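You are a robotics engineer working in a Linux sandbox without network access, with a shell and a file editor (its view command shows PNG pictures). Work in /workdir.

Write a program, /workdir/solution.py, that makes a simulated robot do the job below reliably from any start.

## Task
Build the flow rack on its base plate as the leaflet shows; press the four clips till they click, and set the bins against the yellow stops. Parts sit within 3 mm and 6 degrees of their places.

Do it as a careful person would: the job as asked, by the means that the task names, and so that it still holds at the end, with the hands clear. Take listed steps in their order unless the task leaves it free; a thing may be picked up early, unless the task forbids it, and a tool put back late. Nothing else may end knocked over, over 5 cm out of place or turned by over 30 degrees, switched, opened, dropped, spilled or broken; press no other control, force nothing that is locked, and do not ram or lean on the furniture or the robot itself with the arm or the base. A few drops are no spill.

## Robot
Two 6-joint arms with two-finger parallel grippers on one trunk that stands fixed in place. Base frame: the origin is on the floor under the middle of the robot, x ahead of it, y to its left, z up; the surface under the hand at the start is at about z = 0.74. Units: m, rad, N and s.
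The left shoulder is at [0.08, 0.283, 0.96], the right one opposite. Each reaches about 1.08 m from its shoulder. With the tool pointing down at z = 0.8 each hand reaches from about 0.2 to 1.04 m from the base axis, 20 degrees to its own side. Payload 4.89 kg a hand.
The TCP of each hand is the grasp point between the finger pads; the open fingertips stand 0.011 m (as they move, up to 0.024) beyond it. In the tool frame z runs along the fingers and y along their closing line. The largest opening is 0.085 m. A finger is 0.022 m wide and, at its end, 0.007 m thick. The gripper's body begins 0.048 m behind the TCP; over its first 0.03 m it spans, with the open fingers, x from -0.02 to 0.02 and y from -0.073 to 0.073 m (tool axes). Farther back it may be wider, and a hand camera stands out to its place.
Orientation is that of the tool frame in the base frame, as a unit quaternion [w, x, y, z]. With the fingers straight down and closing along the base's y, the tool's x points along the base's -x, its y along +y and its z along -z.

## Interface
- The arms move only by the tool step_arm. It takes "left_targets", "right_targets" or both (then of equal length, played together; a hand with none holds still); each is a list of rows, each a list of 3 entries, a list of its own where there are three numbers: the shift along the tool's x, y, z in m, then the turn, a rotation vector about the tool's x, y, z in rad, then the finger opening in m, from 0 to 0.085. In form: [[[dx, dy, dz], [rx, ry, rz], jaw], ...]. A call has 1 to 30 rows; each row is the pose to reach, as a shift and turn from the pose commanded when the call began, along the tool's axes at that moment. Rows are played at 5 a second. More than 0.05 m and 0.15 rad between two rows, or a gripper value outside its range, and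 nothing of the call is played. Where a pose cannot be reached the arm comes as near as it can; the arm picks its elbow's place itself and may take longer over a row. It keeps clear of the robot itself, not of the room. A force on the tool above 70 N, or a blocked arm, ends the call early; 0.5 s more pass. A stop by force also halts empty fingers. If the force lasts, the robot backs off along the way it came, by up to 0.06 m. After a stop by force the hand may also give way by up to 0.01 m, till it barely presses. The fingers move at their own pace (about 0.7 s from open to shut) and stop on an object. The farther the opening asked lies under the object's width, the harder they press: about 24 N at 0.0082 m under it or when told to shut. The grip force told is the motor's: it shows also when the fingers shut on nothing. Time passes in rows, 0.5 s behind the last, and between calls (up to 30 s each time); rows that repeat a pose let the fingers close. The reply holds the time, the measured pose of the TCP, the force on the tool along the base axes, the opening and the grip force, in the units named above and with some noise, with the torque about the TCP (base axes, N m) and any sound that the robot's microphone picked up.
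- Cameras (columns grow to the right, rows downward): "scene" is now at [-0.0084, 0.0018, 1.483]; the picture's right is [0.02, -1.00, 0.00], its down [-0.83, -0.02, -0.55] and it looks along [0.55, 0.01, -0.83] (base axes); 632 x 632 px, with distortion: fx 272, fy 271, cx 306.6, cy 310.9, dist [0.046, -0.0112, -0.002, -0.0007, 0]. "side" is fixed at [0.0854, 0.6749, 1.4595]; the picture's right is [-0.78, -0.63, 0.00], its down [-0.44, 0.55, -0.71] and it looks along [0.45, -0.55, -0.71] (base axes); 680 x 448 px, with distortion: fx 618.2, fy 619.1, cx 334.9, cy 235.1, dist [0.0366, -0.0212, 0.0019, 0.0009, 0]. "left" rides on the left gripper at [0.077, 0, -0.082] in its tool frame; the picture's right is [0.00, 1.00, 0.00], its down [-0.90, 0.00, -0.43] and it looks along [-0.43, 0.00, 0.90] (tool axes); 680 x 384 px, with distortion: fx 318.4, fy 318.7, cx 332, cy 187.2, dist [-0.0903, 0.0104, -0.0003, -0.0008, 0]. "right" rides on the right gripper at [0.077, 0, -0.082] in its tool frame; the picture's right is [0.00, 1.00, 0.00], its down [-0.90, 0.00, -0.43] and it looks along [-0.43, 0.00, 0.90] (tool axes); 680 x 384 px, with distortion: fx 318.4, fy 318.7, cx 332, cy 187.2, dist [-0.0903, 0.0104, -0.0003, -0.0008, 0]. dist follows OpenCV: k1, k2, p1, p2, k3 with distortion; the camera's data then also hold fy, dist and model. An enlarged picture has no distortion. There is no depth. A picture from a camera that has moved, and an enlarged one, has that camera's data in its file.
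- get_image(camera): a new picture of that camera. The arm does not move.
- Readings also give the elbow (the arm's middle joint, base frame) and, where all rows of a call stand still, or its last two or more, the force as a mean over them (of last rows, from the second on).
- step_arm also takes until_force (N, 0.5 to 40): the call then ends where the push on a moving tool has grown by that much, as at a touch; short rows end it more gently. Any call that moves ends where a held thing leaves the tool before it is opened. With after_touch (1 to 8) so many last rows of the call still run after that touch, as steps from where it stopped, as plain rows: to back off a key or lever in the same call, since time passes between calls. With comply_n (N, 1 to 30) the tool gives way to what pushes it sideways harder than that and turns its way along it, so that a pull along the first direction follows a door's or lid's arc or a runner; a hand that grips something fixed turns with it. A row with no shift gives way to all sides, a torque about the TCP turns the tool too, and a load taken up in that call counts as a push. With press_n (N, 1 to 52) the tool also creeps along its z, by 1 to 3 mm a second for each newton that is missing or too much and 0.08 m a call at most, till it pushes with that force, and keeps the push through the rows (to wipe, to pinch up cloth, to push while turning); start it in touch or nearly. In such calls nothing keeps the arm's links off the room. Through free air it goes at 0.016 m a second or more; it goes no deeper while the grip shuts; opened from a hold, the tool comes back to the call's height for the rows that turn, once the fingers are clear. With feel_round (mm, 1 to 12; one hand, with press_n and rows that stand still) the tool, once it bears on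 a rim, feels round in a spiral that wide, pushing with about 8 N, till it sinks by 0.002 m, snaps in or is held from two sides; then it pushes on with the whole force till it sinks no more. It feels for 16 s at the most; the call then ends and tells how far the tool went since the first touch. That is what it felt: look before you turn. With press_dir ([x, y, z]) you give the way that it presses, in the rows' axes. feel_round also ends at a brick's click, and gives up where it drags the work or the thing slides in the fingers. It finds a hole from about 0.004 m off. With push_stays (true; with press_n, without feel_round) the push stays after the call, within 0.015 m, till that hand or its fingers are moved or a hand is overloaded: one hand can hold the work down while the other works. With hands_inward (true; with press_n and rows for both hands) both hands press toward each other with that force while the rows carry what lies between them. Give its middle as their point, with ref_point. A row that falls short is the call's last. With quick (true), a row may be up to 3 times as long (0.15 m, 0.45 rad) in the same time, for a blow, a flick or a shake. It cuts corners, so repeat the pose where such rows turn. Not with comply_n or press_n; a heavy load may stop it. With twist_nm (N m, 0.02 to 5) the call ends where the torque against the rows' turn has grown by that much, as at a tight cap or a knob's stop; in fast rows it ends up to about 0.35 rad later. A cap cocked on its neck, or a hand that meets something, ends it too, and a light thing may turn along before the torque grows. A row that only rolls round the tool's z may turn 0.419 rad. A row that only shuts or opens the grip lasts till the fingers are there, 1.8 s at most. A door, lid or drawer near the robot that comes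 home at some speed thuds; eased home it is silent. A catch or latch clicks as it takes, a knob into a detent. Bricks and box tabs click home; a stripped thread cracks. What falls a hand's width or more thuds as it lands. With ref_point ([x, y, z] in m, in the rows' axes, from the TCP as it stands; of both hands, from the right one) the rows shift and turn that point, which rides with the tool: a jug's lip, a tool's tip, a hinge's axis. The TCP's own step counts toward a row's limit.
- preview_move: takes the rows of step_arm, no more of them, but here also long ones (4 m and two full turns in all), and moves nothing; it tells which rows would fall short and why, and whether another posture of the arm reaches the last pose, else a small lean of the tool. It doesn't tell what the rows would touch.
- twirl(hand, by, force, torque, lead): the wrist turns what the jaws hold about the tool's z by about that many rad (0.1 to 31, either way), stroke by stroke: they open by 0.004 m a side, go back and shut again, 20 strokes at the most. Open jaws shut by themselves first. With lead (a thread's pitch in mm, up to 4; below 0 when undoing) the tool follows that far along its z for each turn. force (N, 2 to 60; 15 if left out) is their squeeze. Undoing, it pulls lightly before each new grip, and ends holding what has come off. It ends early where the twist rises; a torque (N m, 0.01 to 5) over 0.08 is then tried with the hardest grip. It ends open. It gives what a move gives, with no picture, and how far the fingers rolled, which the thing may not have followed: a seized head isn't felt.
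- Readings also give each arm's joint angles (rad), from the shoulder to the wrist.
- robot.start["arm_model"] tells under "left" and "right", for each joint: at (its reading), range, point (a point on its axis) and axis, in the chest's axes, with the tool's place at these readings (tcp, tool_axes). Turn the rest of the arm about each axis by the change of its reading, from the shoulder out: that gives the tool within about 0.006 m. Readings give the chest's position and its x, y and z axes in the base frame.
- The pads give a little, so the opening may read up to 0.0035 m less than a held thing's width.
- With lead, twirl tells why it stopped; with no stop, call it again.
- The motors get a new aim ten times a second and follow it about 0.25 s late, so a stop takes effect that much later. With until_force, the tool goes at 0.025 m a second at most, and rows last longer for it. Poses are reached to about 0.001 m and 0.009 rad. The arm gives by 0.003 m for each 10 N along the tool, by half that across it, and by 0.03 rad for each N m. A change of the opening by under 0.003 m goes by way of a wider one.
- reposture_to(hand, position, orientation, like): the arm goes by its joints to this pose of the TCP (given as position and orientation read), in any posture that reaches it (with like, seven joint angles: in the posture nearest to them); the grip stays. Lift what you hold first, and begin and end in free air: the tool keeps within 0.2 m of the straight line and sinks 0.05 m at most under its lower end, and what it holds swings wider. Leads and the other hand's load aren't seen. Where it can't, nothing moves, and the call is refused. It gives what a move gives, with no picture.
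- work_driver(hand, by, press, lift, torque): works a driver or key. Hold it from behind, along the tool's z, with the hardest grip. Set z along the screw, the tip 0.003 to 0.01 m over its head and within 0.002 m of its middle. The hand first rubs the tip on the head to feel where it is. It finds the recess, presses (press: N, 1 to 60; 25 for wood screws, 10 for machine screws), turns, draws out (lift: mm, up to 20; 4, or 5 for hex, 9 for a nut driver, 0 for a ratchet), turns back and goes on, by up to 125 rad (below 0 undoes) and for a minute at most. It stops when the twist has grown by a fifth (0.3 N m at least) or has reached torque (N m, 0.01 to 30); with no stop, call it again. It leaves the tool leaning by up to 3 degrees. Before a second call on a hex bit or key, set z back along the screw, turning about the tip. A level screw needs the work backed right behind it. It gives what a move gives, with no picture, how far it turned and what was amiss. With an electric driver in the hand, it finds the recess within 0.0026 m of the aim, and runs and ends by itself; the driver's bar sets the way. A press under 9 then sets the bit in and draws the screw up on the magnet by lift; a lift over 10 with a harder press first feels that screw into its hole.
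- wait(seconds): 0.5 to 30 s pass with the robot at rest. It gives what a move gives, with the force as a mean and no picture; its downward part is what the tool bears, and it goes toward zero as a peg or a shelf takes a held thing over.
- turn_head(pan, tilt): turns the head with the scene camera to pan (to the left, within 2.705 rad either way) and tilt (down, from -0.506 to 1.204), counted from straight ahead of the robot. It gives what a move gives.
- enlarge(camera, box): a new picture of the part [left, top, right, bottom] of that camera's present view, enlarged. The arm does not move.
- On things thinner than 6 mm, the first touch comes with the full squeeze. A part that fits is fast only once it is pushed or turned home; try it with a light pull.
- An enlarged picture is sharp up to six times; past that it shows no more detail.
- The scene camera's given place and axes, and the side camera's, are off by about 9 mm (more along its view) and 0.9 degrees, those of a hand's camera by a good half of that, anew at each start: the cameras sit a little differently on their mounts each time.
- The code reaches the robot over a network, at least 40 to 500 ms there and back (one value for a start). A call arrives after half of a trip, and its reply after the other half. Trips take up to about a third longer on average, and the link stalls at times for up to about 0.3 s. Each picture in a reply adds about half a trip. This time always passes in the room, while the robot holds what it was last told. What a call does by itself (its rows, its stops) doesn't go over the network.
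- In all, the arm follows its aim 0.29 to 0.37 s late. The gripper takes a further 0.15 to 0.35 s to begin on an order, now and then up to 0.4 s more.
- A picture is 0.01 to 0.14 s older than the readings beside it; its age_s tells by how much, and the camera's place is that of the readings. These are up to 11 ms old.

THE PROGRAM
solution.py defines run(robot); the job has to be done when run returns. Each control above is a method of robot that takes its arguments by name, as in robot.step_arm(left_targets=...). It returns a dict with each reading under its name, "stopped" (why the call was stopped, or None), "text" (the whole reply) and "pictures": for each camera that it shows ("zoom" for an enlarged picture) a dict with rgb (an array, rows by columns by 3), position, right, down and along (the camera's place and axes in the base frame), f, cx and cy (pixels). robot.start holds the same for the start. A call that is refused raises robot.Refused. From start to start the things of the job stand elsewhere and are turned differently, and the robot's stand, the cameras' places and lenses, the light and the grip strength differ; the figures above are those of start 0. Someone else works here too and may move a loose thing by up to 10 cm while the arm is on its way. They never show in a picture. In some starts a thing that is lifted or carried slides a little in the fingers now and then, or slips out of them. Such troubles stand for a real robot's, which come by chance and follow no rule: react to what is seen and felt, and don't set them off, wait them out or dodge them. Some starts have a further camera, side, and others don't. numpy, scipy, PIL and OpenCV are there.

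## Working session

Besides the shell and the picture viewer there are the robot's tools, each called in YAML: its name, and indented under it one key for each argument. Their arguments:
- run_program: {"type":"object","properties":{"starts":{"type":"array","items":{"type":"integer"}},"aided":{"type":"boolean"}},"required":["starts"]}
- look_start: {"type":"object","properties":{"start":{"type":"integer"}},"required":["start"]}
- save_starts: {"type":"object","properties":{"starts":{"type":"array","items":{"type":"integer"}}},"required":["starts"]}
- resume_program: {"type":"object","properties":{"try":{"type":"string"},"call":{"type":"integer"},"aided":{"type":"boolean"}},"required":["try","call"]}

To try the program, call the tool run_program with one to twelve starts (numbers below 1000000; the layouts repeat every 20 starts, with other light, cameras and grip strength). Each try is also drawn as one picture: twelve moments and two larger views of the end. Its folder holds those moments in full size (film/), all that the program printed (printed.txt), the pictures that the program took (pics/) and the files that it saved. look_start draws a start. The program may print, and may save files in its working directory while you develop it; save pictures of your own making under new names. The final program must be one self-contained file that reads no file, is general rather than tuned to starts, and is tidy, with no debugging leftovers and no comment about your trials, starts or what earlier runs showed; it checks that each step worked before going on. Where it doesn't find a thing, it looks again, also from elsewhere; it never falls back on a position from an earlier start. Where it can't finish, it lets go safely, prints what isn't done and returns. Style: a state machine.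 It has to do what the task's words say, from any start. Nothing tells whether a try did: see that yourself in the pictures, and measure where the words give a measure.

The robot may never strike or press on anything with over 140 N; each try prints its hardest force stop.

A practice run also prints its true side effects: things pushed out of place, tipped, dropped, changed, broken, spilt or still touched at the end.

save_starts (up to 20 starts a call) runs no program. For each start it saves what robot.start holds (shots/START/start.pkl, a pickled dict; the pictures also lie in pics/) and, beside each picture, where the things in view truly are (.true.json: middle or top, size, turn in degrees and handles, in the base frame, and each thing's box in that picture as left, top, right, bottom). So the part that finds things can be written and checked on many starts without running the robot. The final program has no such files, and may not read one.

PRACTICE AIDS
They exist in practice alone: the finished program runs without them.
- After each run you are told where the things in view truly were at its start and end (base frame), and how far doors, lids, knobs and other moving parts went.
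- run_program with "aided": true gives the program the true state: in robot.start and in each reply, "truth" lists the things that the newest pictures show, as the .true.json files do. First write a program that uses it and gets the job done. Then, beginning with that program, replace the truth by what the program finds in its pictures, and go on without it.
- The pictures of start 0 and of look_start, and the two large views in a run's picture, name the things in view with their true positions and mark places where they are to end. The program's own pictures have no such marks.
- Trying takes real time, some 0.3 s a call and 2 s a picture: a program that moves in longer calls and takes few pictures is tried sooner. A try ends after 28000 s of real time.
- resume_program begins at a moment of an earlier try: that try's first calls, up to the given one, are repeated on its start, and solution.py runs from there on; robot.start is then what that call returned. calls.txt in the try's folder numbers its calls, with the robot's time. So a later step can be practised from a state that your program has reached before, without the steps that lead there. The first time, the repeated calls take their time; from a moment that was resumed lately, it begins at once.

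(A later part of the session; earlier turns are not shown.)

View /tmp/a.png

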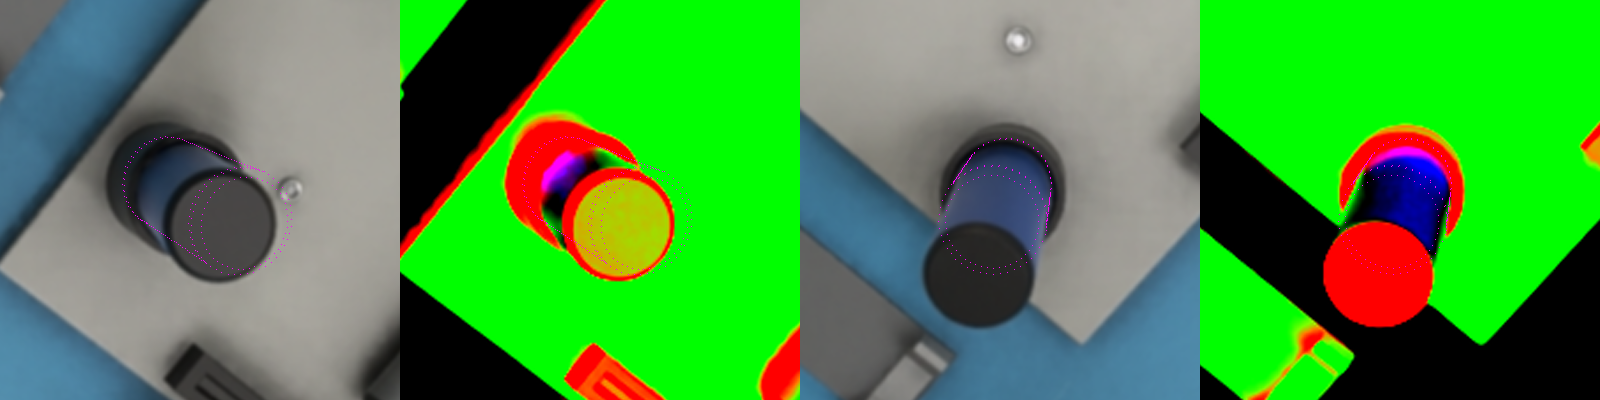

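```bash
cd /workdir; wc -l src/*.py; cat build.sh; cat src/e_arm.py src/f_bench.py
```

```text
   257 src/a_geometry.py
   105 src/b_models.py
   178 src/c_kinds.py
   372 src/d_vision.py
   161 src/e_arm.py
   222 src/f_bench.py
   311 src/g_planner.py
   402 src/h_job.py
   114 src/z_dev.py
  2122 total
#!/bin/bash
# ./build.sh dev [drop share] -> with recorder ; ./build.sh -> clean
cd /workdir
if [ "$1" = dev ]; then cat src/[a-z]_*.py | sed "s/^_DROPS = .*/_DROPS = ${2:-0.0}/" > solution.py; else cat src/[a-y]_*.py > solution.py; fi
python3 -c "import ast,sys; ast.parse(open('/workdir/solution.py').read())" && wc -l solution.py


# -------------------------------------------------------------------------------------------- arms

OPEN, SHUT = 0.085, 0.0
DOWNWARD = turn(Y, np.pi)
CAMERA = pose((0.077, 0, -0.082), -0.445 * Y) @ turn(Z, np.pi / 2)
GAZE = 0.27
FAST, BRISK, SLOW, GENTLE, CREEPING = np.array([45, 25, 15, 5, 2]) * MM


class Halted(Exception):
    """A step could not be carried through."""


class Arm:
    """One arm with its gripper and camera."""

    def __init__(self, robot, side):
        self.robot = robot
        self.side = side
        self.outward = 1 if side == "left" else -1
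        self.shoulder = np.add(robot.start["chest position"], robot.start["arm_model"][side]["point"][0])
        self.rest = pose(self.shoulder + (0.24, 0.26 * self.outward, 0.17), 0.9 * self.outward * Z) @ DOWNWARD
        self.reply = robot.start
        self.aim = self.pose
        self.jaw = OPEN
        self.mount = np.eye(4)
        self.clicked = False

    def reading(self, name):
        return np.array(self.reply[f"{self.side}_{name}"])

    @property
    def pose(self):
        rotation = Rotation.from_quat(np.roll(self.reading("orientation"), -1))
        return pose(self.reading("position"), rotation.as_rotvec())

    @property
    def width(self):
        return float(np.clip(self.reading("grip_width"), SHUT, OPEN))

    @property
    def resting(self):
        return apart(self.pose, self.rest)[0] < 0.03

    def bearing(self, point):
        x, y, _ = point - self.shoulder
        return np.arctan2(y, x)

    def lookout(self, point, distance, heading, slant):
        """The tool pose from which the camera sees the point past the fingers, slanting outward."""
        lean = turned(turn(Z, self.bearing(point)), -slant * Y)
        tool = pose(rotvec=lean) @ turn(Z, heading) @ DOWNWARD @ turn(Y, GAZE)
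        eye = point - distance * turned(tool @ turn(Y, -GAZE), Z)
        return shifted(tool, eye - turned(tool, CAMERA[:3, 3]))

    def posture(self, tools):
        """For tool poses: the arm's pan, the wrist's roll, the arm's span and the wrist's joints."""
        wrist = tools[..., :3, 3] - 0.242 * tools[..., :3, 2]
        x, y, _ = np.moveaxis(wrist - self.shoulder, -1, 0)
        pan = np.arctan2(y, x) + self.outward * np.arcsin(0.134 / np.maximum(np.hypot(x, y), 0.134))
        ahead = np.stack([np.cos(pan), np.sin(pan), 0 * pan], -1)
        aside = np.cross(Z, ahead)
        pitch = np.arctan2(-np.sum(tools[..., :3, 2] * ahead, -1), -tools[..., 2, 2])[..., None]
        roll = np.arctan2(-np.sum(tools[..., :3, 0] * aside, -1), np.sum(tools[..., :3, 1] * aside, -1))
        bend = wrist + 0.1 * (np.sin(pitch) * Z - np.cos(pitch) * ahead)
        forearm = bend + 0.134 * self.outward * aside
        return pan, roll, length(forearm - self.shoulder), (wrist, bend, forearm)

    def strain(self, tools):
        """How awkward tool poses are for this arm; infinite where they are out of its reach."""
        _, roll, span, _ = self.posture(tools)
        tilt = np.arccos(np.clip(-tools[..., 2, 2], -1, 1))
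        nearness = length((tools[..., :3, 3] - self.shoulder)[..., :2])
        cost = (tilt / (15 * DEG) + 0.3 * abs(roll) + 3 * ramp(span, 0.72, 0.805)
                + 3 * ramp(span, 0.24, 0.13) + 3 * ramp(nearness, 0.28, 0.16))
        possible = (abs(roll) < 2.98) & (span > 0.13) & (span < 0.805) & (tilt < 66 * DEG)
        return np.where(possible, cost, np.inf)

    def wrist_clear(self, tool, things):
        """Whether the wrist's links keep off the things."""
        wrist, bend, forearm = self.posture(tool)[3]
        points = np.concatenate([np.linspace(wrist, bend, 3), np.linspace(bend, forearm, 4)])
        return all(thing.shape.distance(moved(inverse(thing.pose), points)).min() > 0.06
                   for thing in things if thing.bounds[1][2] > points[:, 2].min() - 0.06)

    def swing(self, start, end, step=FAST):
        """Poses from start to end on an arc round the shoulder, with the wrist's roll kept in range."""
        def coordinates(tool):
            x, y, z = tool[:3, 3] - self.shoulder
            lean = unit(np.cross(-Z, tool[:3, 2])) * np.arccos(np.clip(-tool[2, 2], -1, 1))
            unwound = sum(self.posture(tool)[:2])
            heading = unwound + wrapped(heading_of(pose(rotvec=-lean) @ tool) - unwound)
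            return np.array([np.arctan2(y, x), np.hypot(x, y), z, heading, *lean])

        def tool_at(angle, radius, height, heading, *lean):
            position = self.shoulder + (radius * np.cos(angle), radius * np.sin(angle), height)
            return pose(position, lean) @ turn(Z, heading) @ DOWNWARD

        first, last = coordinates(start), coordinates(end)
        way = length((last - first)[:3] * (max(first[1], last[1]), 1, 1))
        count = int(max(way / step, length((last - first)[3:]) / 0.12)) + 1
        return [tool_at(*values) for values in np.linspace(first, last, count + 1)]

    def rows(self, tools):
        """The tool poses as the targets of a call."""
        rows, rotvec = [], np.zeros(3)
        for tool in tools:
            step = inverse(self.aim) @ tool
            short = rotvec_of(step)
            both_ways = np.array([short, short - 2 * np.pi * unit(short)])
            rotvec = both_ways[length(both_ways - rotvec).argmin()]
            rows.append([step[:3, 3].tolist(), rotvec.tolist(), self.jaw])
        return {f"{self.side}_targets": rows}

    def can_follow(self, tools):
        return "fall short" not in self.robot.preview_move(**self.rows(thinned(np.array(tools), 30)))["text"]

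    def reaches(self, tools):
        """Whether the robot lets this arm swing to the first of the poses and go on through the rest."""
        return self.can_follow([*thinned(np.array(self.swing(self.aim, tools[0])), 12), *tools[1:]])

    def step(self, tools, **options):
        """One call that moves through the poses. Tells whether a touch that was asked for ended it."""
        self.reply = self.robot.step_arm(**self.rows(tools), **options)
        self.clicked |= any(sound in str(self.reply.get("heard")) for sound in ("snap", "click"))
        reason = self.reply["stopped"] or ("out of reach" in self.reply["text"] and "the arm fell short")
        self.aim = self.pose if reason else tools[-1]
        if reason and "as much as was asked" not in reason:
            raise Halted(reason)
        return bool(reason)

    def follow(self, tools, touch=None):
        """Moves through the poses and comes to rest. Tells whether a push of touch (N) ended the move."""
        options = {"until_force": touch} if touch else {}
        tools = np.array([*tools, tools[-1], tools[-1]])
        if any(self.step(leg, **options) for leg in np.array_split(tools, (len(tools) + 29) // 30)):
            return True
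        self.aim = nudged(self.aim, 0.25 * change_between(self.aim, self.pose))
        return False

    def move_to(self, tool, step=SLOW, touch=None):
        return self.follow(line(self.aim, tool, step), touch)

    def feel_through(self, *tools):
        """Moves through the poses in what should be free air, stopping at any touch."""
        way = [tool for start, end in zip((self.aim, *tools), tools) for tool in line(start, end, GENTLE)]
        if self.follow(way, touch=5):
            raise Halted("the hand touched something on its way")

    def set_jaw(self, jaw):
        self.jaw = float(jaw)
        self.follow([self.aim])

    def view(self, points):
        """A view of the points from the hand's camera."""
        picture = enlarged(self.robot, self.side, self.pose @ CAMERA @ self.mount, points)
        told = camera_pose_of(picture)
        told[:3, 3] = moved(self.pose, CAMERA[:3, 3])
        return View(picture, told, [gripper(self.pose, self.width, with_camera=False)], self.mount)


# --------------------------------------------------------------------------------------- the bench

SURE, DOUBTFUL = 0.45, 0.3
KIT_AREA = np.array([(-0.33, -0.37), (0.24, 0.34)])
SPARE_AREA = np.array([(-0.29, -0.28), (0.14, 0.28)])
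TOLERANCE = (2.5 * MM, 5 * DEG)
ANYHOW = (0.02, 0.02, 0.02, 0.3, 0.3, 0.3)


def grid(area, spacing):
    return [(x, y) for x in np.arange(*area[:, 0], spacing) for y in np.arange(*area[:, 1], spacing)]


def spot_plate(view, height):
    """The likeliest places of the base plate in a wide view."""
    guesses = [Thing(PLATE.shape, pose((x, y, height)), PLATE)
               for x, y in grid(np.array([(0.35, -0.65), (1.0, 0.7)]), 0.1)]
    return distinct([find for guess in guesses for find in search_patch([view], guess, 0.07)], 3)


def fit_plate(view, plate, headings, reach=0.04):
    """The plate as one view shows it, sought near a guess, turned by any of the headings."""
    guesses = [slide_model(view, plate, heading + np.arange(-8, 9, 2) * DEG, reach) for heading in headings]
    return best_fit(guesses, [view], (0.02, 0.02, 0.01, 0, 0, 0.1), reaches=(9, 6, 4, 2.5, 1.5))


def calibrated(plate, sightings, reaches):
    """Corrects the mounts of the hand cameras so that all views agree on the plate, and returns it.

    Each sighting is an arm, a view from its camera and the plate's pose as that view alone has it.
    """
    arms = list(dict.fromkeys(arm for arm, _, _ in sightings))
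    unknowns = np.concatenate([np.zeros(4)] + [[*arm.mount[:3, 3], *rotvec_of(arm.mount)] for arm in arms])

    def applied(values):
        for arm, mount in zip(arms, values[4:].reshape(-1, 2, 3)):
            arm.mount = pose(*mount)
        for arm, view, _ in sightings:
            view.pose = view.told_pose @ arm.mount
        return nudged(plate.pose, np.array([*values[:3], 0, 0, values[3]]))

    def misfits(values, matches):
        frame = applied(values)
        return np.concatenate([edge_misfit(view, frame, points, targets, normals) * weights
                               for view, points, targets, normals, weights in matches] + [10 * values])

    poses = [seen for _, _, seen in sightings]
    for reach in reaches:
        matches = []
        for (_, view, _), seen in zip(sightings, poses):
            chosen, scale = seen_edges(view, plate.at(seen), ()), MM * view.scale(plate.position)
            if len(chosen) > 30:
                targets, normals, strength = view.edge_matches(plate.at(seen), chosen, max(reach * scale, 1.5))
                matches.append((view, plate.shape.edges[0][chosen], targets, normals, strength / scale))
        unknowns = least_squares(misfits, unknowns, args=(matches,), loss="soft_l1", f_scale=0.1,
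                                 x_scale=1e-3, max_nfev=30).x
        poses = [applied(unknowns)] * len(sightings)
    return rated(plate.at(poses[0]), [view for _, view, _ in sightings])


def right_way_up(part, views):
    """The part; a sign is turned so that its top is the half that bears the white letters."""
    def whiteness(sign):
        letters = moved(sign.pose, np.array([(0, y, z) for y in range(-22, 23) for z in (4, 8, 12)]) * MM)
        return sum(sampled(view.rgb, view.project(letters)[None])[..., 0].mean() for view in views)

    if part.kind is not SIGN:
        return part
    return max(part, replace(part, pose=part.pose @ OVERTURNED), key=whiteness)


class Bench:
    """What is known to stand on the bench."""

    def __init__(self, plate):
        self.plate = plate
        self.leaflet = None
        self.loose = []
        self.placed = {}
        self.phantoms = []

    @property
    def frame(self):
        return self.plate.pose

    @property
    def level(self):
        return self.frame[2, 3]

    def things(self, without=None):
        things = [self.plate, *(Thing(shape, self.frame) for shape in STANDS), self.leaflet,
                  *self.placed.values(), *self.loose]
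        return [thing for thing in things if thing is not None and thing is not without]

    def lacking(self):
        """How many parts of each kind are unaccounted for."""
        return KIT - Counter(part.kind for part in [*self.loose, *self.placed.values()])

    def wanted(self, place):
        """The part as it should sit at a place; one that rides on another part follows that one."""
        frame = self.frame
        if place.carrier in self.placed:
            frame = self.placed[place.carrier].pose @ inverse(place.carrier.pose)
        return Thing(place.kind.shape, frame @ place.pose, place.kind)

    def find_leaflet(self, view, frame):
        """Looks for the leaflet's stand behind the plate, which the view has at frame."""
        guess = Thing(LEAFLET.shape, frame @ pose((0.26, 0, -LEAFLET.shape.low[2])), LEAFLET)
        found = best_fit([slide_model(view, guess, np.arange(-30, 31, 2) * DEG, 0.1)], [view],
                         (0.03, 0.03, 0, 0, 0, 0.1), reaches=(15, 10, 6, 4))
        if self.leaflet is None or found.score > self.leaflet.score:
            self.leaflet = Thing(found.shape, self.frame @ inverse(frame) @ found.pose, LEAFLET, found.score)

    def candidates(self, kind, views):
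        """Things in the views that look like an upright part of this kind."""
        height = self.level + np.mean(kind.footings)
        guesses = [Thing(kind.shape, self.frame @ pose((x, y, 0)), kind).standing_on(height)
                   for x, y in grid(KIT_AREA + 0.02, PATCH)]
        rough = [find for guess in guesses for find, _ in search_patch(views, guess) if self.has_room(find, 10 * MM)]
        for find, footing in itertools.product(distinct(rough, 6 + 4 * self.lacking()[kind]), kind.footings):
            found = best_fit(self.both_ways(find.standing_on(self.level + footing)), views, ON_LEVEL, self.things())
            if not footing or found.clearance(self.things(), 0.01) < 2 * MM:
                yield found

    def find(self, views):
        """Looks in the views for upright parts that are unaccounted for."""
        finds = [find for kind in self.lacking() for find in self.candidates(kind, views)]
        for find in sorted(finds, key=lambda thing: -thing.score):
            if (find.score > SURE and self.lacking()[find.kind] and self.has_room(find, 2.5 * MM)
                    and coverage(find, views, self.things()) > 0.5):
                self.loose.append(find)

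    def strange_spots(self, kind, views, count):
        """The points, near the table or on the rack, where the views hint most at a stray part."""
        points = moved(self.frame, np.array([(x, y, z) for x, y in grid(KIT_AREA, 0.012)
                                             for z in np.arange(0.015, 0.16, 0.02)
                                             if z < 0.06 or max(abs(x), abs(y)) < 0.13]))
        total, seen = np.zeros((2, len(points)))
        for view in views:
            shown = view.shows(points, self.things())
            columns, rows = view.project(points[shown]).astype(int).T
            total[shown] += strangeness(view, self.things(), kind)[rows, columns]
            seen += shown
        scores = total / (seen + 0.7) * ramp(length(points - self.plate.position), 0.5, 0.2)
        for _ in range(count):
            spot = points[scores.argmax()]
            scores[length((points - spot) * (1, 1, 0.7)) < 0.04] = 0
            yield spot

    def lying_at(self, kind, spot, views):
        """The best match in the views for a part near the spot, however it is tilted; or None."""
        others, views = self.things(), [view for view in views if view.shows(spot[None])[0]]
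        guesses = [Thing(kind.shape, shifted(attitude, spot), kind) for attitude in kind.attitudes]
        rough = {find: view for guess in guesses
                 for find, view in search_patch(views, guess, 0.015 + 0.5 * kind.shape.radius)}
        finds = []
        for find in distinct(rough, 20):
            find, ray = fit(find, [rough[find]], ANYHOW, others, (4, 2.5)), unit(find.position - rough[find].eye)
            find = best_of(rated(find.at(shifted(find.pose, depth * ray)), views, others, 4 * MM)
                           for depth in np.arange(-0.04, 0.041, 0.01))
            finds.append(rated(fit(find, views, ANYHOW, others, (5, 4, 2.5)), views, others))
        finds = [find for find in finds if self.has_room(find, 12 * MM)]
        return best_fit(distinct(finds, 6), views, ANYHOW, others, reaches=(2.5, 1.5, 1)) if finds else None

    def settled(self, part, views):
        """The part laid square on the table or the plate, if it is seen to lie nearly so."""
        for rest, twin, footing in itertools.product(part.kind.rests, part.kind.twins, (0, 8 * MM)):
            slope = np.cross(turned(part.pose @ twin @ rest.T, Z), Z)
            square = part.at(nudged(part.pose, np.append(0 * Z, slope))).standing_on(self.level + footing)
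            if length(slope) < 3 * DEG and length(square.position - part.position) < 2.5 * MM:
                return best_fit([square], views, ON_LEVEL, self.things(), reaches=(1.5, 1))
        return part

    @staticmethod
    def both_ways(part):
        """The part as it is and, unless that makes no difference, turned end for end."""
        return [part] if len(part.kind.twins) > 1 else [part, part.at(part.pose @ HALF_TURN)]

    def within(self, area, points):
        x_y = moved(inverse(self.frame), points)[..., :2]
        return ((x_y > area[0]) & (x_y < area[1])).all()

    def has_room(self, find, overlap):
        """Whether a part could be where it was found, given everything else."""
        known = [*self.loose, *self.placed.values(), *(p for p in self.phantoms if p.kind is find.kind)]
        return (self.within(KIT_AREA, find.position) and find.bottom > self.level - overlap
                and all(length(find.position - part.position) > 12 * MM for part in known)
                and find.clearance(self.things(), 0) > -overlap)

    def check_loose(self, views):
        """Follows the loose parts that the views show, and forgets those that are gone."""
        for part in list(self.loose):
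            others = self.things(without=part)
            if coverage(part, views, others) > 0.65 and rated(part, views, others).score < 0.7 * part.score:
                self.loose.remove(part)
                found = best_fit([part], views, ON_LEVEL, others)
                if found.score > DOUBTFUL:
                    self.loose.append(found)

    def measured(self, place, views):
        """The part at a place as the views show it."""
        wanted, others = self.wanted(place), self.things(without=self.placed.get(place))
        play = np.array(place.play) * (np.array(place.play) > (5 * MM,) * 3 + (10 * DEG,) * 3)
        guesses = [wanted.at(nudged(wanted.pose, share * play, wanted.pose))
                   for share in ((0, -0.3, 0.3, -0.6, 0.6) if play.any() else (0,))]
        return best_fit(guesses, views, place.play, others, reaches=(2.5, 1.5, 1), axes=wanted.pose)

    def in_place(self, place, part):
        return part.score > DOUBTFUL and np.less(deviation(part, self.frame @ place.pose), TOLERANCE).all()

    def is_fast(self, place):
        """Whether a placed part is snapped on, or lies under a later one."""
        later = [self.wanted(other) for other in PLACES[PLACES.index(place) + 1:] if other in self.placed]
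        return place.kind is CLIP or any(part.clearance([self.wanted(place)], 2 * MM) < MM for part in later)

    def seems_off(self, place, views):
        """Whether the views show that a placed part may have left its place."""
        part = self.placed[place]
        return (coverage(part, views, self.things(without=part)) > 0.5
                and not self.in_place(place, self.measured(place, views)))
```

```bash
cd /workdir; cat src/g_planner.py
```

```text
# ---------------------------------------------------------------------------------------- planning

STANDOFF = 0.1
HOVER = 0.02 * Z
BERTH = 0.02
FINGER_GAPS = np.array([6, 3.5, 1.5]) * MM
LEAST_GAP = 1.0 * MM
PROBED = np.array([15, 30, 50, 75, 100]) * MM
RISES = np.arange(20, 150, 20) * MM


def first_of(options):
    return next(filter(None, options), None)


def backed(tool, distance):
    return tool @ pose(-distance * Z)


def visit(tool, way_in):
    """The poses that the hand passes as it comes down to a tool pose by the way in, and backs out."""
    shifts = [way_in[0] + 2 * HOVER, way_in[0] + HOVER, *way_in, 0 * Z]
    return [shifted(tool, shift) for shift in shifts] + [backed(tool, distance) for distance in PROBED]


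@dataclass
class Target:
    """Where to leave a part: any of the poses, each with a cost, by way of shifts in the base frame."""
    poses: np.ndarray
    costs: np.ndarray = 0.0
    way_in: tuple = (0.015 * Z,)
    push: float = 3
    place: Place = None


@dataclass
class Stance:
    """The part's pose and the hand's pose and opening where the part is taken or left."""
    part_pose: np.ndarray
    tool: np.ndarray
    jaw: float
    way_in: tuple
    gap: float
    cost: float


@dataclass
class Plan:
    arm: Arm
    part: Thing
    hold: Hold
    pick: Stance
    put: Stance
    target: Target


@dataclass
class Shove:
    """A stroke of the shut fingers, from one tool pose to another, that pushes a part to a goal."""
    arm: Arm
    part: Thing
    start: np.ndarray
    end: np.ndarray
    goal: Thing


@lru_cache(maxsize=None)
def can_close(kind, hold):
    """Whether the fingers can close to the hold's width without meeting other bits of the part."""
    return gripper(hold.pose, hold.width + 2 * MM).clearance([Thing(kind.shape, UPRIGHT)], MM) > 0.5 * MM


def leeway(part, things):
    """A test of whether a shift leaves the part out of the things, or no deeper in them than it is."""
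    limits = [(thing, part.clearance([thing], 0.5 * MM) - 0.5 * MM) for thing in things if thing is not part]

    def allows(shift):
        there = part.at(shifted(part.pose, shift))
        return all(there.clearance([thing], 0) >= least for thing, least in limits)

    return allows


def way_out(part, things):
    """The shifts that free a part so that it can go straight up, the last first; None if none do."""
    def is_open(way):
        top, lift = way or (0 * Z, 0 * Z)
        return all(map(allows, [*np.linspace(lift, top, 6), *(top + np.outer(RISES, Z))]))

    allows = leeway(part, things)
    sideways = [(lift * Z + turned(turn(Z, heading), distance * X), lift * Z)
                for distance in (0.01, 0.03, 0.06, 0.09) for lift in (0.03, 0.008) for heading in FULL_CIRCLE[::2]]
    return next(filter(is_open, [(), *sideways]), None)


class Planner:
    """Chooses arms, holds and routes that keep clear of everything on the bench."""

    def __init__(self, bench, arms):
        self.bench = bench
        self.arms = arms
        self.failures = Counter()
        self.refusals = {arm: [] for arm in arms}

    def strain(self, arm, tools):
        """The arm's strain at tool poses; infinite near those that the robot has refused."""
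        cost = np.maximum(arm.strain(tools), arm.strain(shifted(tools, STANDOFF * Z)))
        cost += 2 * np.maximum(-tools[..., 2, 0], 0)
        for refused in self.refusals[arm]:
            offsets = length(np.swapaxes(tools - refused, -1, -2))
            cost = np.where((offsets < (0.8, 0.8, 0.15, 0.02)).all(-1), np.inf, cost)
        return cost

    def has_elbow_room(self, arm, tool, things):
        """Whether the wrist's links keep off the table and the things."""
        lowest = min(joint[2] for joint in arm.posture(tool)[3])
        return lowest > self.bench.level + 0.08 and arm.wrist_clear(tool, things)

    def stance(self, arm, part, hold, others, way_in=()):
        """The best stance for a hold on the part among the others, or None where the hand has no room."""
        tool = part.pose @ hold.pose
        top = way_in[0] if len(way_in) else 0
        loaded = [shifted(tool, shift) for shift in [0 * Z, *way_in, *(top + np.outer(PROBED, Z))]]
        if (gripper(tool, hold.width).bottom < self.bench.level or not self.has_elbow_room(arm, tool, others)
                or any(gripper(p, hold.width).clearance(others, MM) < 0.5 * MM for p in loaded)):
            return None
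        best, empty = None, [shifted(tool, 4 * MM * Z)] + [backed(tool, distance) for distance in PROBED]
        least = LEAST_GAP
        for finger_gap in FINGER_GAPS:
            jaw, gap = min(hold.width + 2 * finger_gap, OPEN), finger_gap
            for probed in empty:
                if gap > least:
                    gap = gripper(probed, jaw).clearance(others, gap)
            if gap > least and gripper(tool, jaw).clearance(others, MM) > 0.5 * MM:
                best, least = Stance(part.pose, tool, jaw, way_in, gap, FINGER_GAPS[0] / gap - 1), gap
        return best

    def best_stance(self, arm, part, hold, poses, costs, others, way_in=()):
        """Of the stances for the part at each of the poses, the cheapest."""
        best = None
        for index in np.argsort(costs)[:24]:
            if costs[index] >= (best.cost if best else np.inf):
                break
            stance = self.stance(arm, part.at(poses[index]), hold, others, way_in)
            if stance:
                stance.cost += costs[index]
                best = stance if best is None or stance.cost < best.cost else best
        return best

    def plan(self, parts, target, things):
        """The cheapest way to bring one of the parts to the target, clear of the things, or None."""
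        options, ways_out = [], {part: way_out(part, things) for part in parts}
        for arm, part in itertools.product(self.arms, [part for part in parts if ways_out[part] is not None]):
            poses = part.pose @ part.kind.likenesses
            tools = np.array([hold.pose for hold in part.kind.holds])[:, None]
            picks = self.strain(arm, poses @ tools)
            puts = self.strain(arm, target.poses @ tools) + target.costs
            for hold, pick_costs, put_costs in zip(part.kind.holds, picks, puts):
                base = hold.cost + 0.6 * self.failures[hold] ** 2 + arm.resting
                if hold.cost < MAKESHIFT or not target.place:
                    options.append((base + pick_costs.min() + put_costs.min(initial=np.inf), base,
                                    arm, part, hold, poses, pick_costs, put_costs))
        best, least = None, np.inf
        for bound, base, arm, part, hold, poses, pick_costs, put_costs in sorted(options, key=lambda o: o[0]):
            if bound >= least:
                break
            others = [thing for thing in things if thing is not part]
            pick = (can_close(part.kind, hold)
                    and self.best_stance(arm, part, hold, poses, pick_costs, others, ways_out[part]))
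            put = pick and self.best_stance(arm, part, hold, target.poses, put_costs, others, target.way_in)
            if put and base + pick.cost + put.cost < least:
                best, least = Plan(arm, part, hold, pick, put, target), base + pick.cost + put.cost
        return best

    def place_target(self, place):
        wanted = self.bench.wanted(place).pose
        poses = wanted @ place.kind.likenesses
        return Target(poses, np.zeros(len(poses)), turned(wanted, place.way_in), place.push, place)

    def spare_target(self, part, rest, keep_off):
        """Roomy spots on the bare table where the part could lie in the given way."""
        bench, others, spots = self.bench, [*self.bench.things(without=part), *keep_off], []
        for (x, y), heading in itertools.product(grid(SPARE_AREA, 0.04), np.arange(0, 360, 45) * DEG):
            there = part.at(bench.frame @ pose((x, y, 0), heading * Z) @ rest).standing_on(bench.level)
            if bench.within(SPARE_AREA, there.corners):
                room, (way, angle) = there.clearance(others, 0.05), deviation(part, there.pose)
                if room > 6 * MM and (way > 0.04 or angle > 30 * DEG):
                    spots.append((0.1 / room + 3 * way + 3 * np.hypot(x, y), there.pose))
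        spots += [(0, bench.frame @ cradle) for cradle in part.kind.cradles
                  if part.at(bench.frame @ cradle).clearance([*bench.loose, *keep_off], 0.01) > 3 * MM]
        spots = sorted(spots, key=lambda spot: spot[0])[:150]
        poses = np.array([there @ twin for _, there in spots for twin in part.kind.twins]).reshape(-1, 4, 4)
        return Target(poses, np.repeat([cost for cost, _ in spots], len(part.kind.twins)))

    def set_aside(self, part, keep_off=()):
        """A plan that leaves the part on the bare table in the best of its rests that can be had, or None.

        Short of upright, it prefers a spot from which the part can be taken on to a better rest.
        """
        bench, others = self.bench, self.bench.things(without=part)
        onward = [bench.wanted(place) for place in PLACES if place.kind is part.kind and place not in bench.placed]
        for rest in part.kind.rests if self.can_lift(part) else ():
            targets = [self.spare_target(part, rest, keep_off)]
            if way_back := self.plan(onward, targets[0], others):
                onward.append(part.at(way_back.put.part_pose))
                targets.insert(rest is UPRIGHT, Target(onward[-1].pose @ part.kind.likenesses))
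            if plan := first_of(self.plan([part], target, others) for target in targets):
                return plan
        return None

    def can_lift(self, part, besides=(), gap=0):
        """Whether the part can be taken, with at least this gap round the hand, if more things stood there."""
        aloft = shifted(part.pose, 0.2 * Z) @ part.kind.likenesses
        plan = self.plan([part], Target(aloft), [*self.bench.things(), *besides])
        return plan is not None and plan.pick.gap > gap

    def in_the_way(self, target):
        """The loose parts that lie where a place's part goes in, or that it would shut in."""
        wanted = self.bench.wanted(target.place)
        path = [wanted.at(shifted(wanted.pose, shift))
                for shift in (0 * Z, *target.way_in, target.way_in[0] + 0.03 * Z)]
        return [part for part in self.bench.loose
                if part.clearance(path, 3 * MM) < 2 * MM
                or (part.clearance([self.bench.plate], 0.02) < 0.01
                    and any(not self.can_lift(part, [wanted], gap) and self.can_lift(part, (), gap)
                            for gap in (3 * MM, 0)))]

    def shoves(self, part, way, distances):
        """The shoves along a direction, by as many of the distances as the hand has room for."""
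        def has_room(tool):
            return (gripper(tool, SHUT).clearance(others, 2 * MM) > min(0.5 * rise, MM)
                    and self.has_elbow_room(arm, tool, others))

        others, ahead, best = self.bench.things(without=part), turn(Z, np.arctan2(way[1], way[0])), []
        leans, height = np.arange(-60, 61, 20) * DEG, part.top - part.bottom
        tools = np.array([shifted(ahead @ pose(rotvec=(x, y, 0)) @ turn(Z, roll) @ DOWNWARD, part.position)
                          for x, y, roll in itertools.product(leans[1:-1], leans, FULL_CIRCLE[::6])])
        tools = backed(tools, fingertip(SHUT))
        options = [(cost + 200 * rise, arm, tool, rise) for arm in self.arms
                   for cost, tool in zip(self.strain(arm, tools), tools) if np.isfinite(cost)
                   for rise in (min(0.25 * height, 4 * MM), min(0.5 * height, 13 * MM))]
        for _, arm, tool, rise in sorted(options, key=lambda option: option[0]):
            if len(best) == len(distances):
                break
            tool = gripper(tool, SHUT).standing_on(max(part.bottom, self.bench.level) + rise).pose
            behind = (shifted(tool, -back * way) for back in itertools.count(0.02, 0.005))
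            start = next(tool for tool in behind if part.clearance([gripper(tool, SHUT)], 4 * MM) > 3 * MM)
            ends = [shifted(start, (distance + 5 * MM) * way) for distance in distances]
            if (has_room(ends[len(best)]) and np.isfinite(self.strain(arm, start))
                    and all(has_room(backed(start, back)) for back in (0, *PROBED))):
                found = [Shove(arm, part, start, end, part.at(shifted(part.pose, distance * way)))
                         for end, distance in zip(itertools.takewhile(has_room, ends), distances)]
                best = max(best, found, key=len)
        return best

    def shove(self, part):
        """A shove that takes a hemmed-in part to where it can be lifted or at least has more room, or None."""
        def room(shove):
            return sum(part.at(shifted(shove.goal.pose, rise * Z)).clearance(others, 0.04) for rise in RISES[::2])

        bench, others, shoves = self.bench, self.bench.things(without=part), []
        allows = leeway(part.at(shifted(part.pose, 2 * MM * Z)), others)
        for way in (turned(bench.frame @ turn(Z, heading), X) for heading in FULL_CIRCLE[::2]):
            distances = itertools.takewhile(lambda distance: allows(distance * way), np.arange(0.015, 0.12, 0.015))
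            shoves += [shove for shove in self.shoves(part, way, list(distances))
                       if bench.within(SPARE_AREA, shove.goal.position)]
        shoves.sort(key=room, reverse=True)
        return first_of(shove for shove in shoves if self.can_lift(shove.goal)) or first_of(shoves)

    def free(self, part, keep_off=()):
        """A plan that takes the part to a roomy spot, or else shoves it, or else takes a neighbour away."""
        neighbours = [other for other in self.bench.loose if other is not part and part.clearance([other], 0.03) < 0.02]
        return (self.set_aside(part, keep_off) or self.shove(part)
                or first_of(self.set_aside(other) for other in sorted(neighbours, key=lambda other: -other.top)))

    def next_plan(self, place):
        """A plan that fills the place, or else one that clears the way for it or frees its part."""
        bench, target, things = self.bench, self.place_target(place), self.bench.things()
        parts = [part for part in bench.loose if part.kind is place.kind]
        blocking = sorted(self.in_the_way(target), key=lambda part: -part.top)
        if len(blocking) == 1 and blocking[0] in parts and (plan := self.plan(blocking, target, things)):
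            return plan
        if plan := first_of(self.set_aside(part) for part in blocking) or self.plan(parts, target, things):
            return plan
        if plan := self.plan(parts, target, [thing for thing in things if thing not in bench.loose]):
            hands = [gripper(backed(plan.put.tool, distance), plan.put.jaw) for distance in (0, *PROBED)]
            hindering = [part for part in bench.loose if part.clearance(hands, FINGER_GAPS[0]) < LEAST_GAP]
            return first_of(self.free(part, hands) for part in hindering + parts)
        return first_of(self.free(part) for part in parts)

    def is_free(self, arm, tool, load=None):
        """Whether the hand and its load, given in the tool's frame, are well above and off everything."""
        things = self.bench.things()
        floor = max([self.bench.level + 0.03] + [part.top for part in self.bench.loose]) + 0.015
        bodies = [gripper(tool, max(arm.width, arm.jaw))] + ([load.at(tool @ load.pose)] if load else [])
        return arm.wrist_clear(tool, things) and all(
            body.bottom > floor and body.clearance(things, BERTH) >= BERTH for body in bodies)

    def route(self, arm, end, load, extra_height):
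        """Poses that take the hand up, across and down to end, no higher than need be."""
        step = BRISK if load else FAST
        across = arm.swing(arm.aim, end, 0.9 * step)
        rises = np.arange(0, 0.4, 0.015)
        heights = np.array([tool[2, 3] + next((rise for rise in rises if self.is_free(
            arm, shifted(tool, rise * Z), load)), rises[-1]) for tool in across])
        heights = np.minimum(np.maximum.accumulate(heights), np.maximum.accumulate(heights[::-1])[::-1])
        heights = maximum_filter1d(heights, 3) + extra_height
        corners = [arm.aim, *(shifted(tool, (z - tool[2, 3]) * Z) for tool, z in zip(across, heights)), end]
        return [tool for first, last in zip(corners, corners[1:]) for tool in line(first, last, step)]
```

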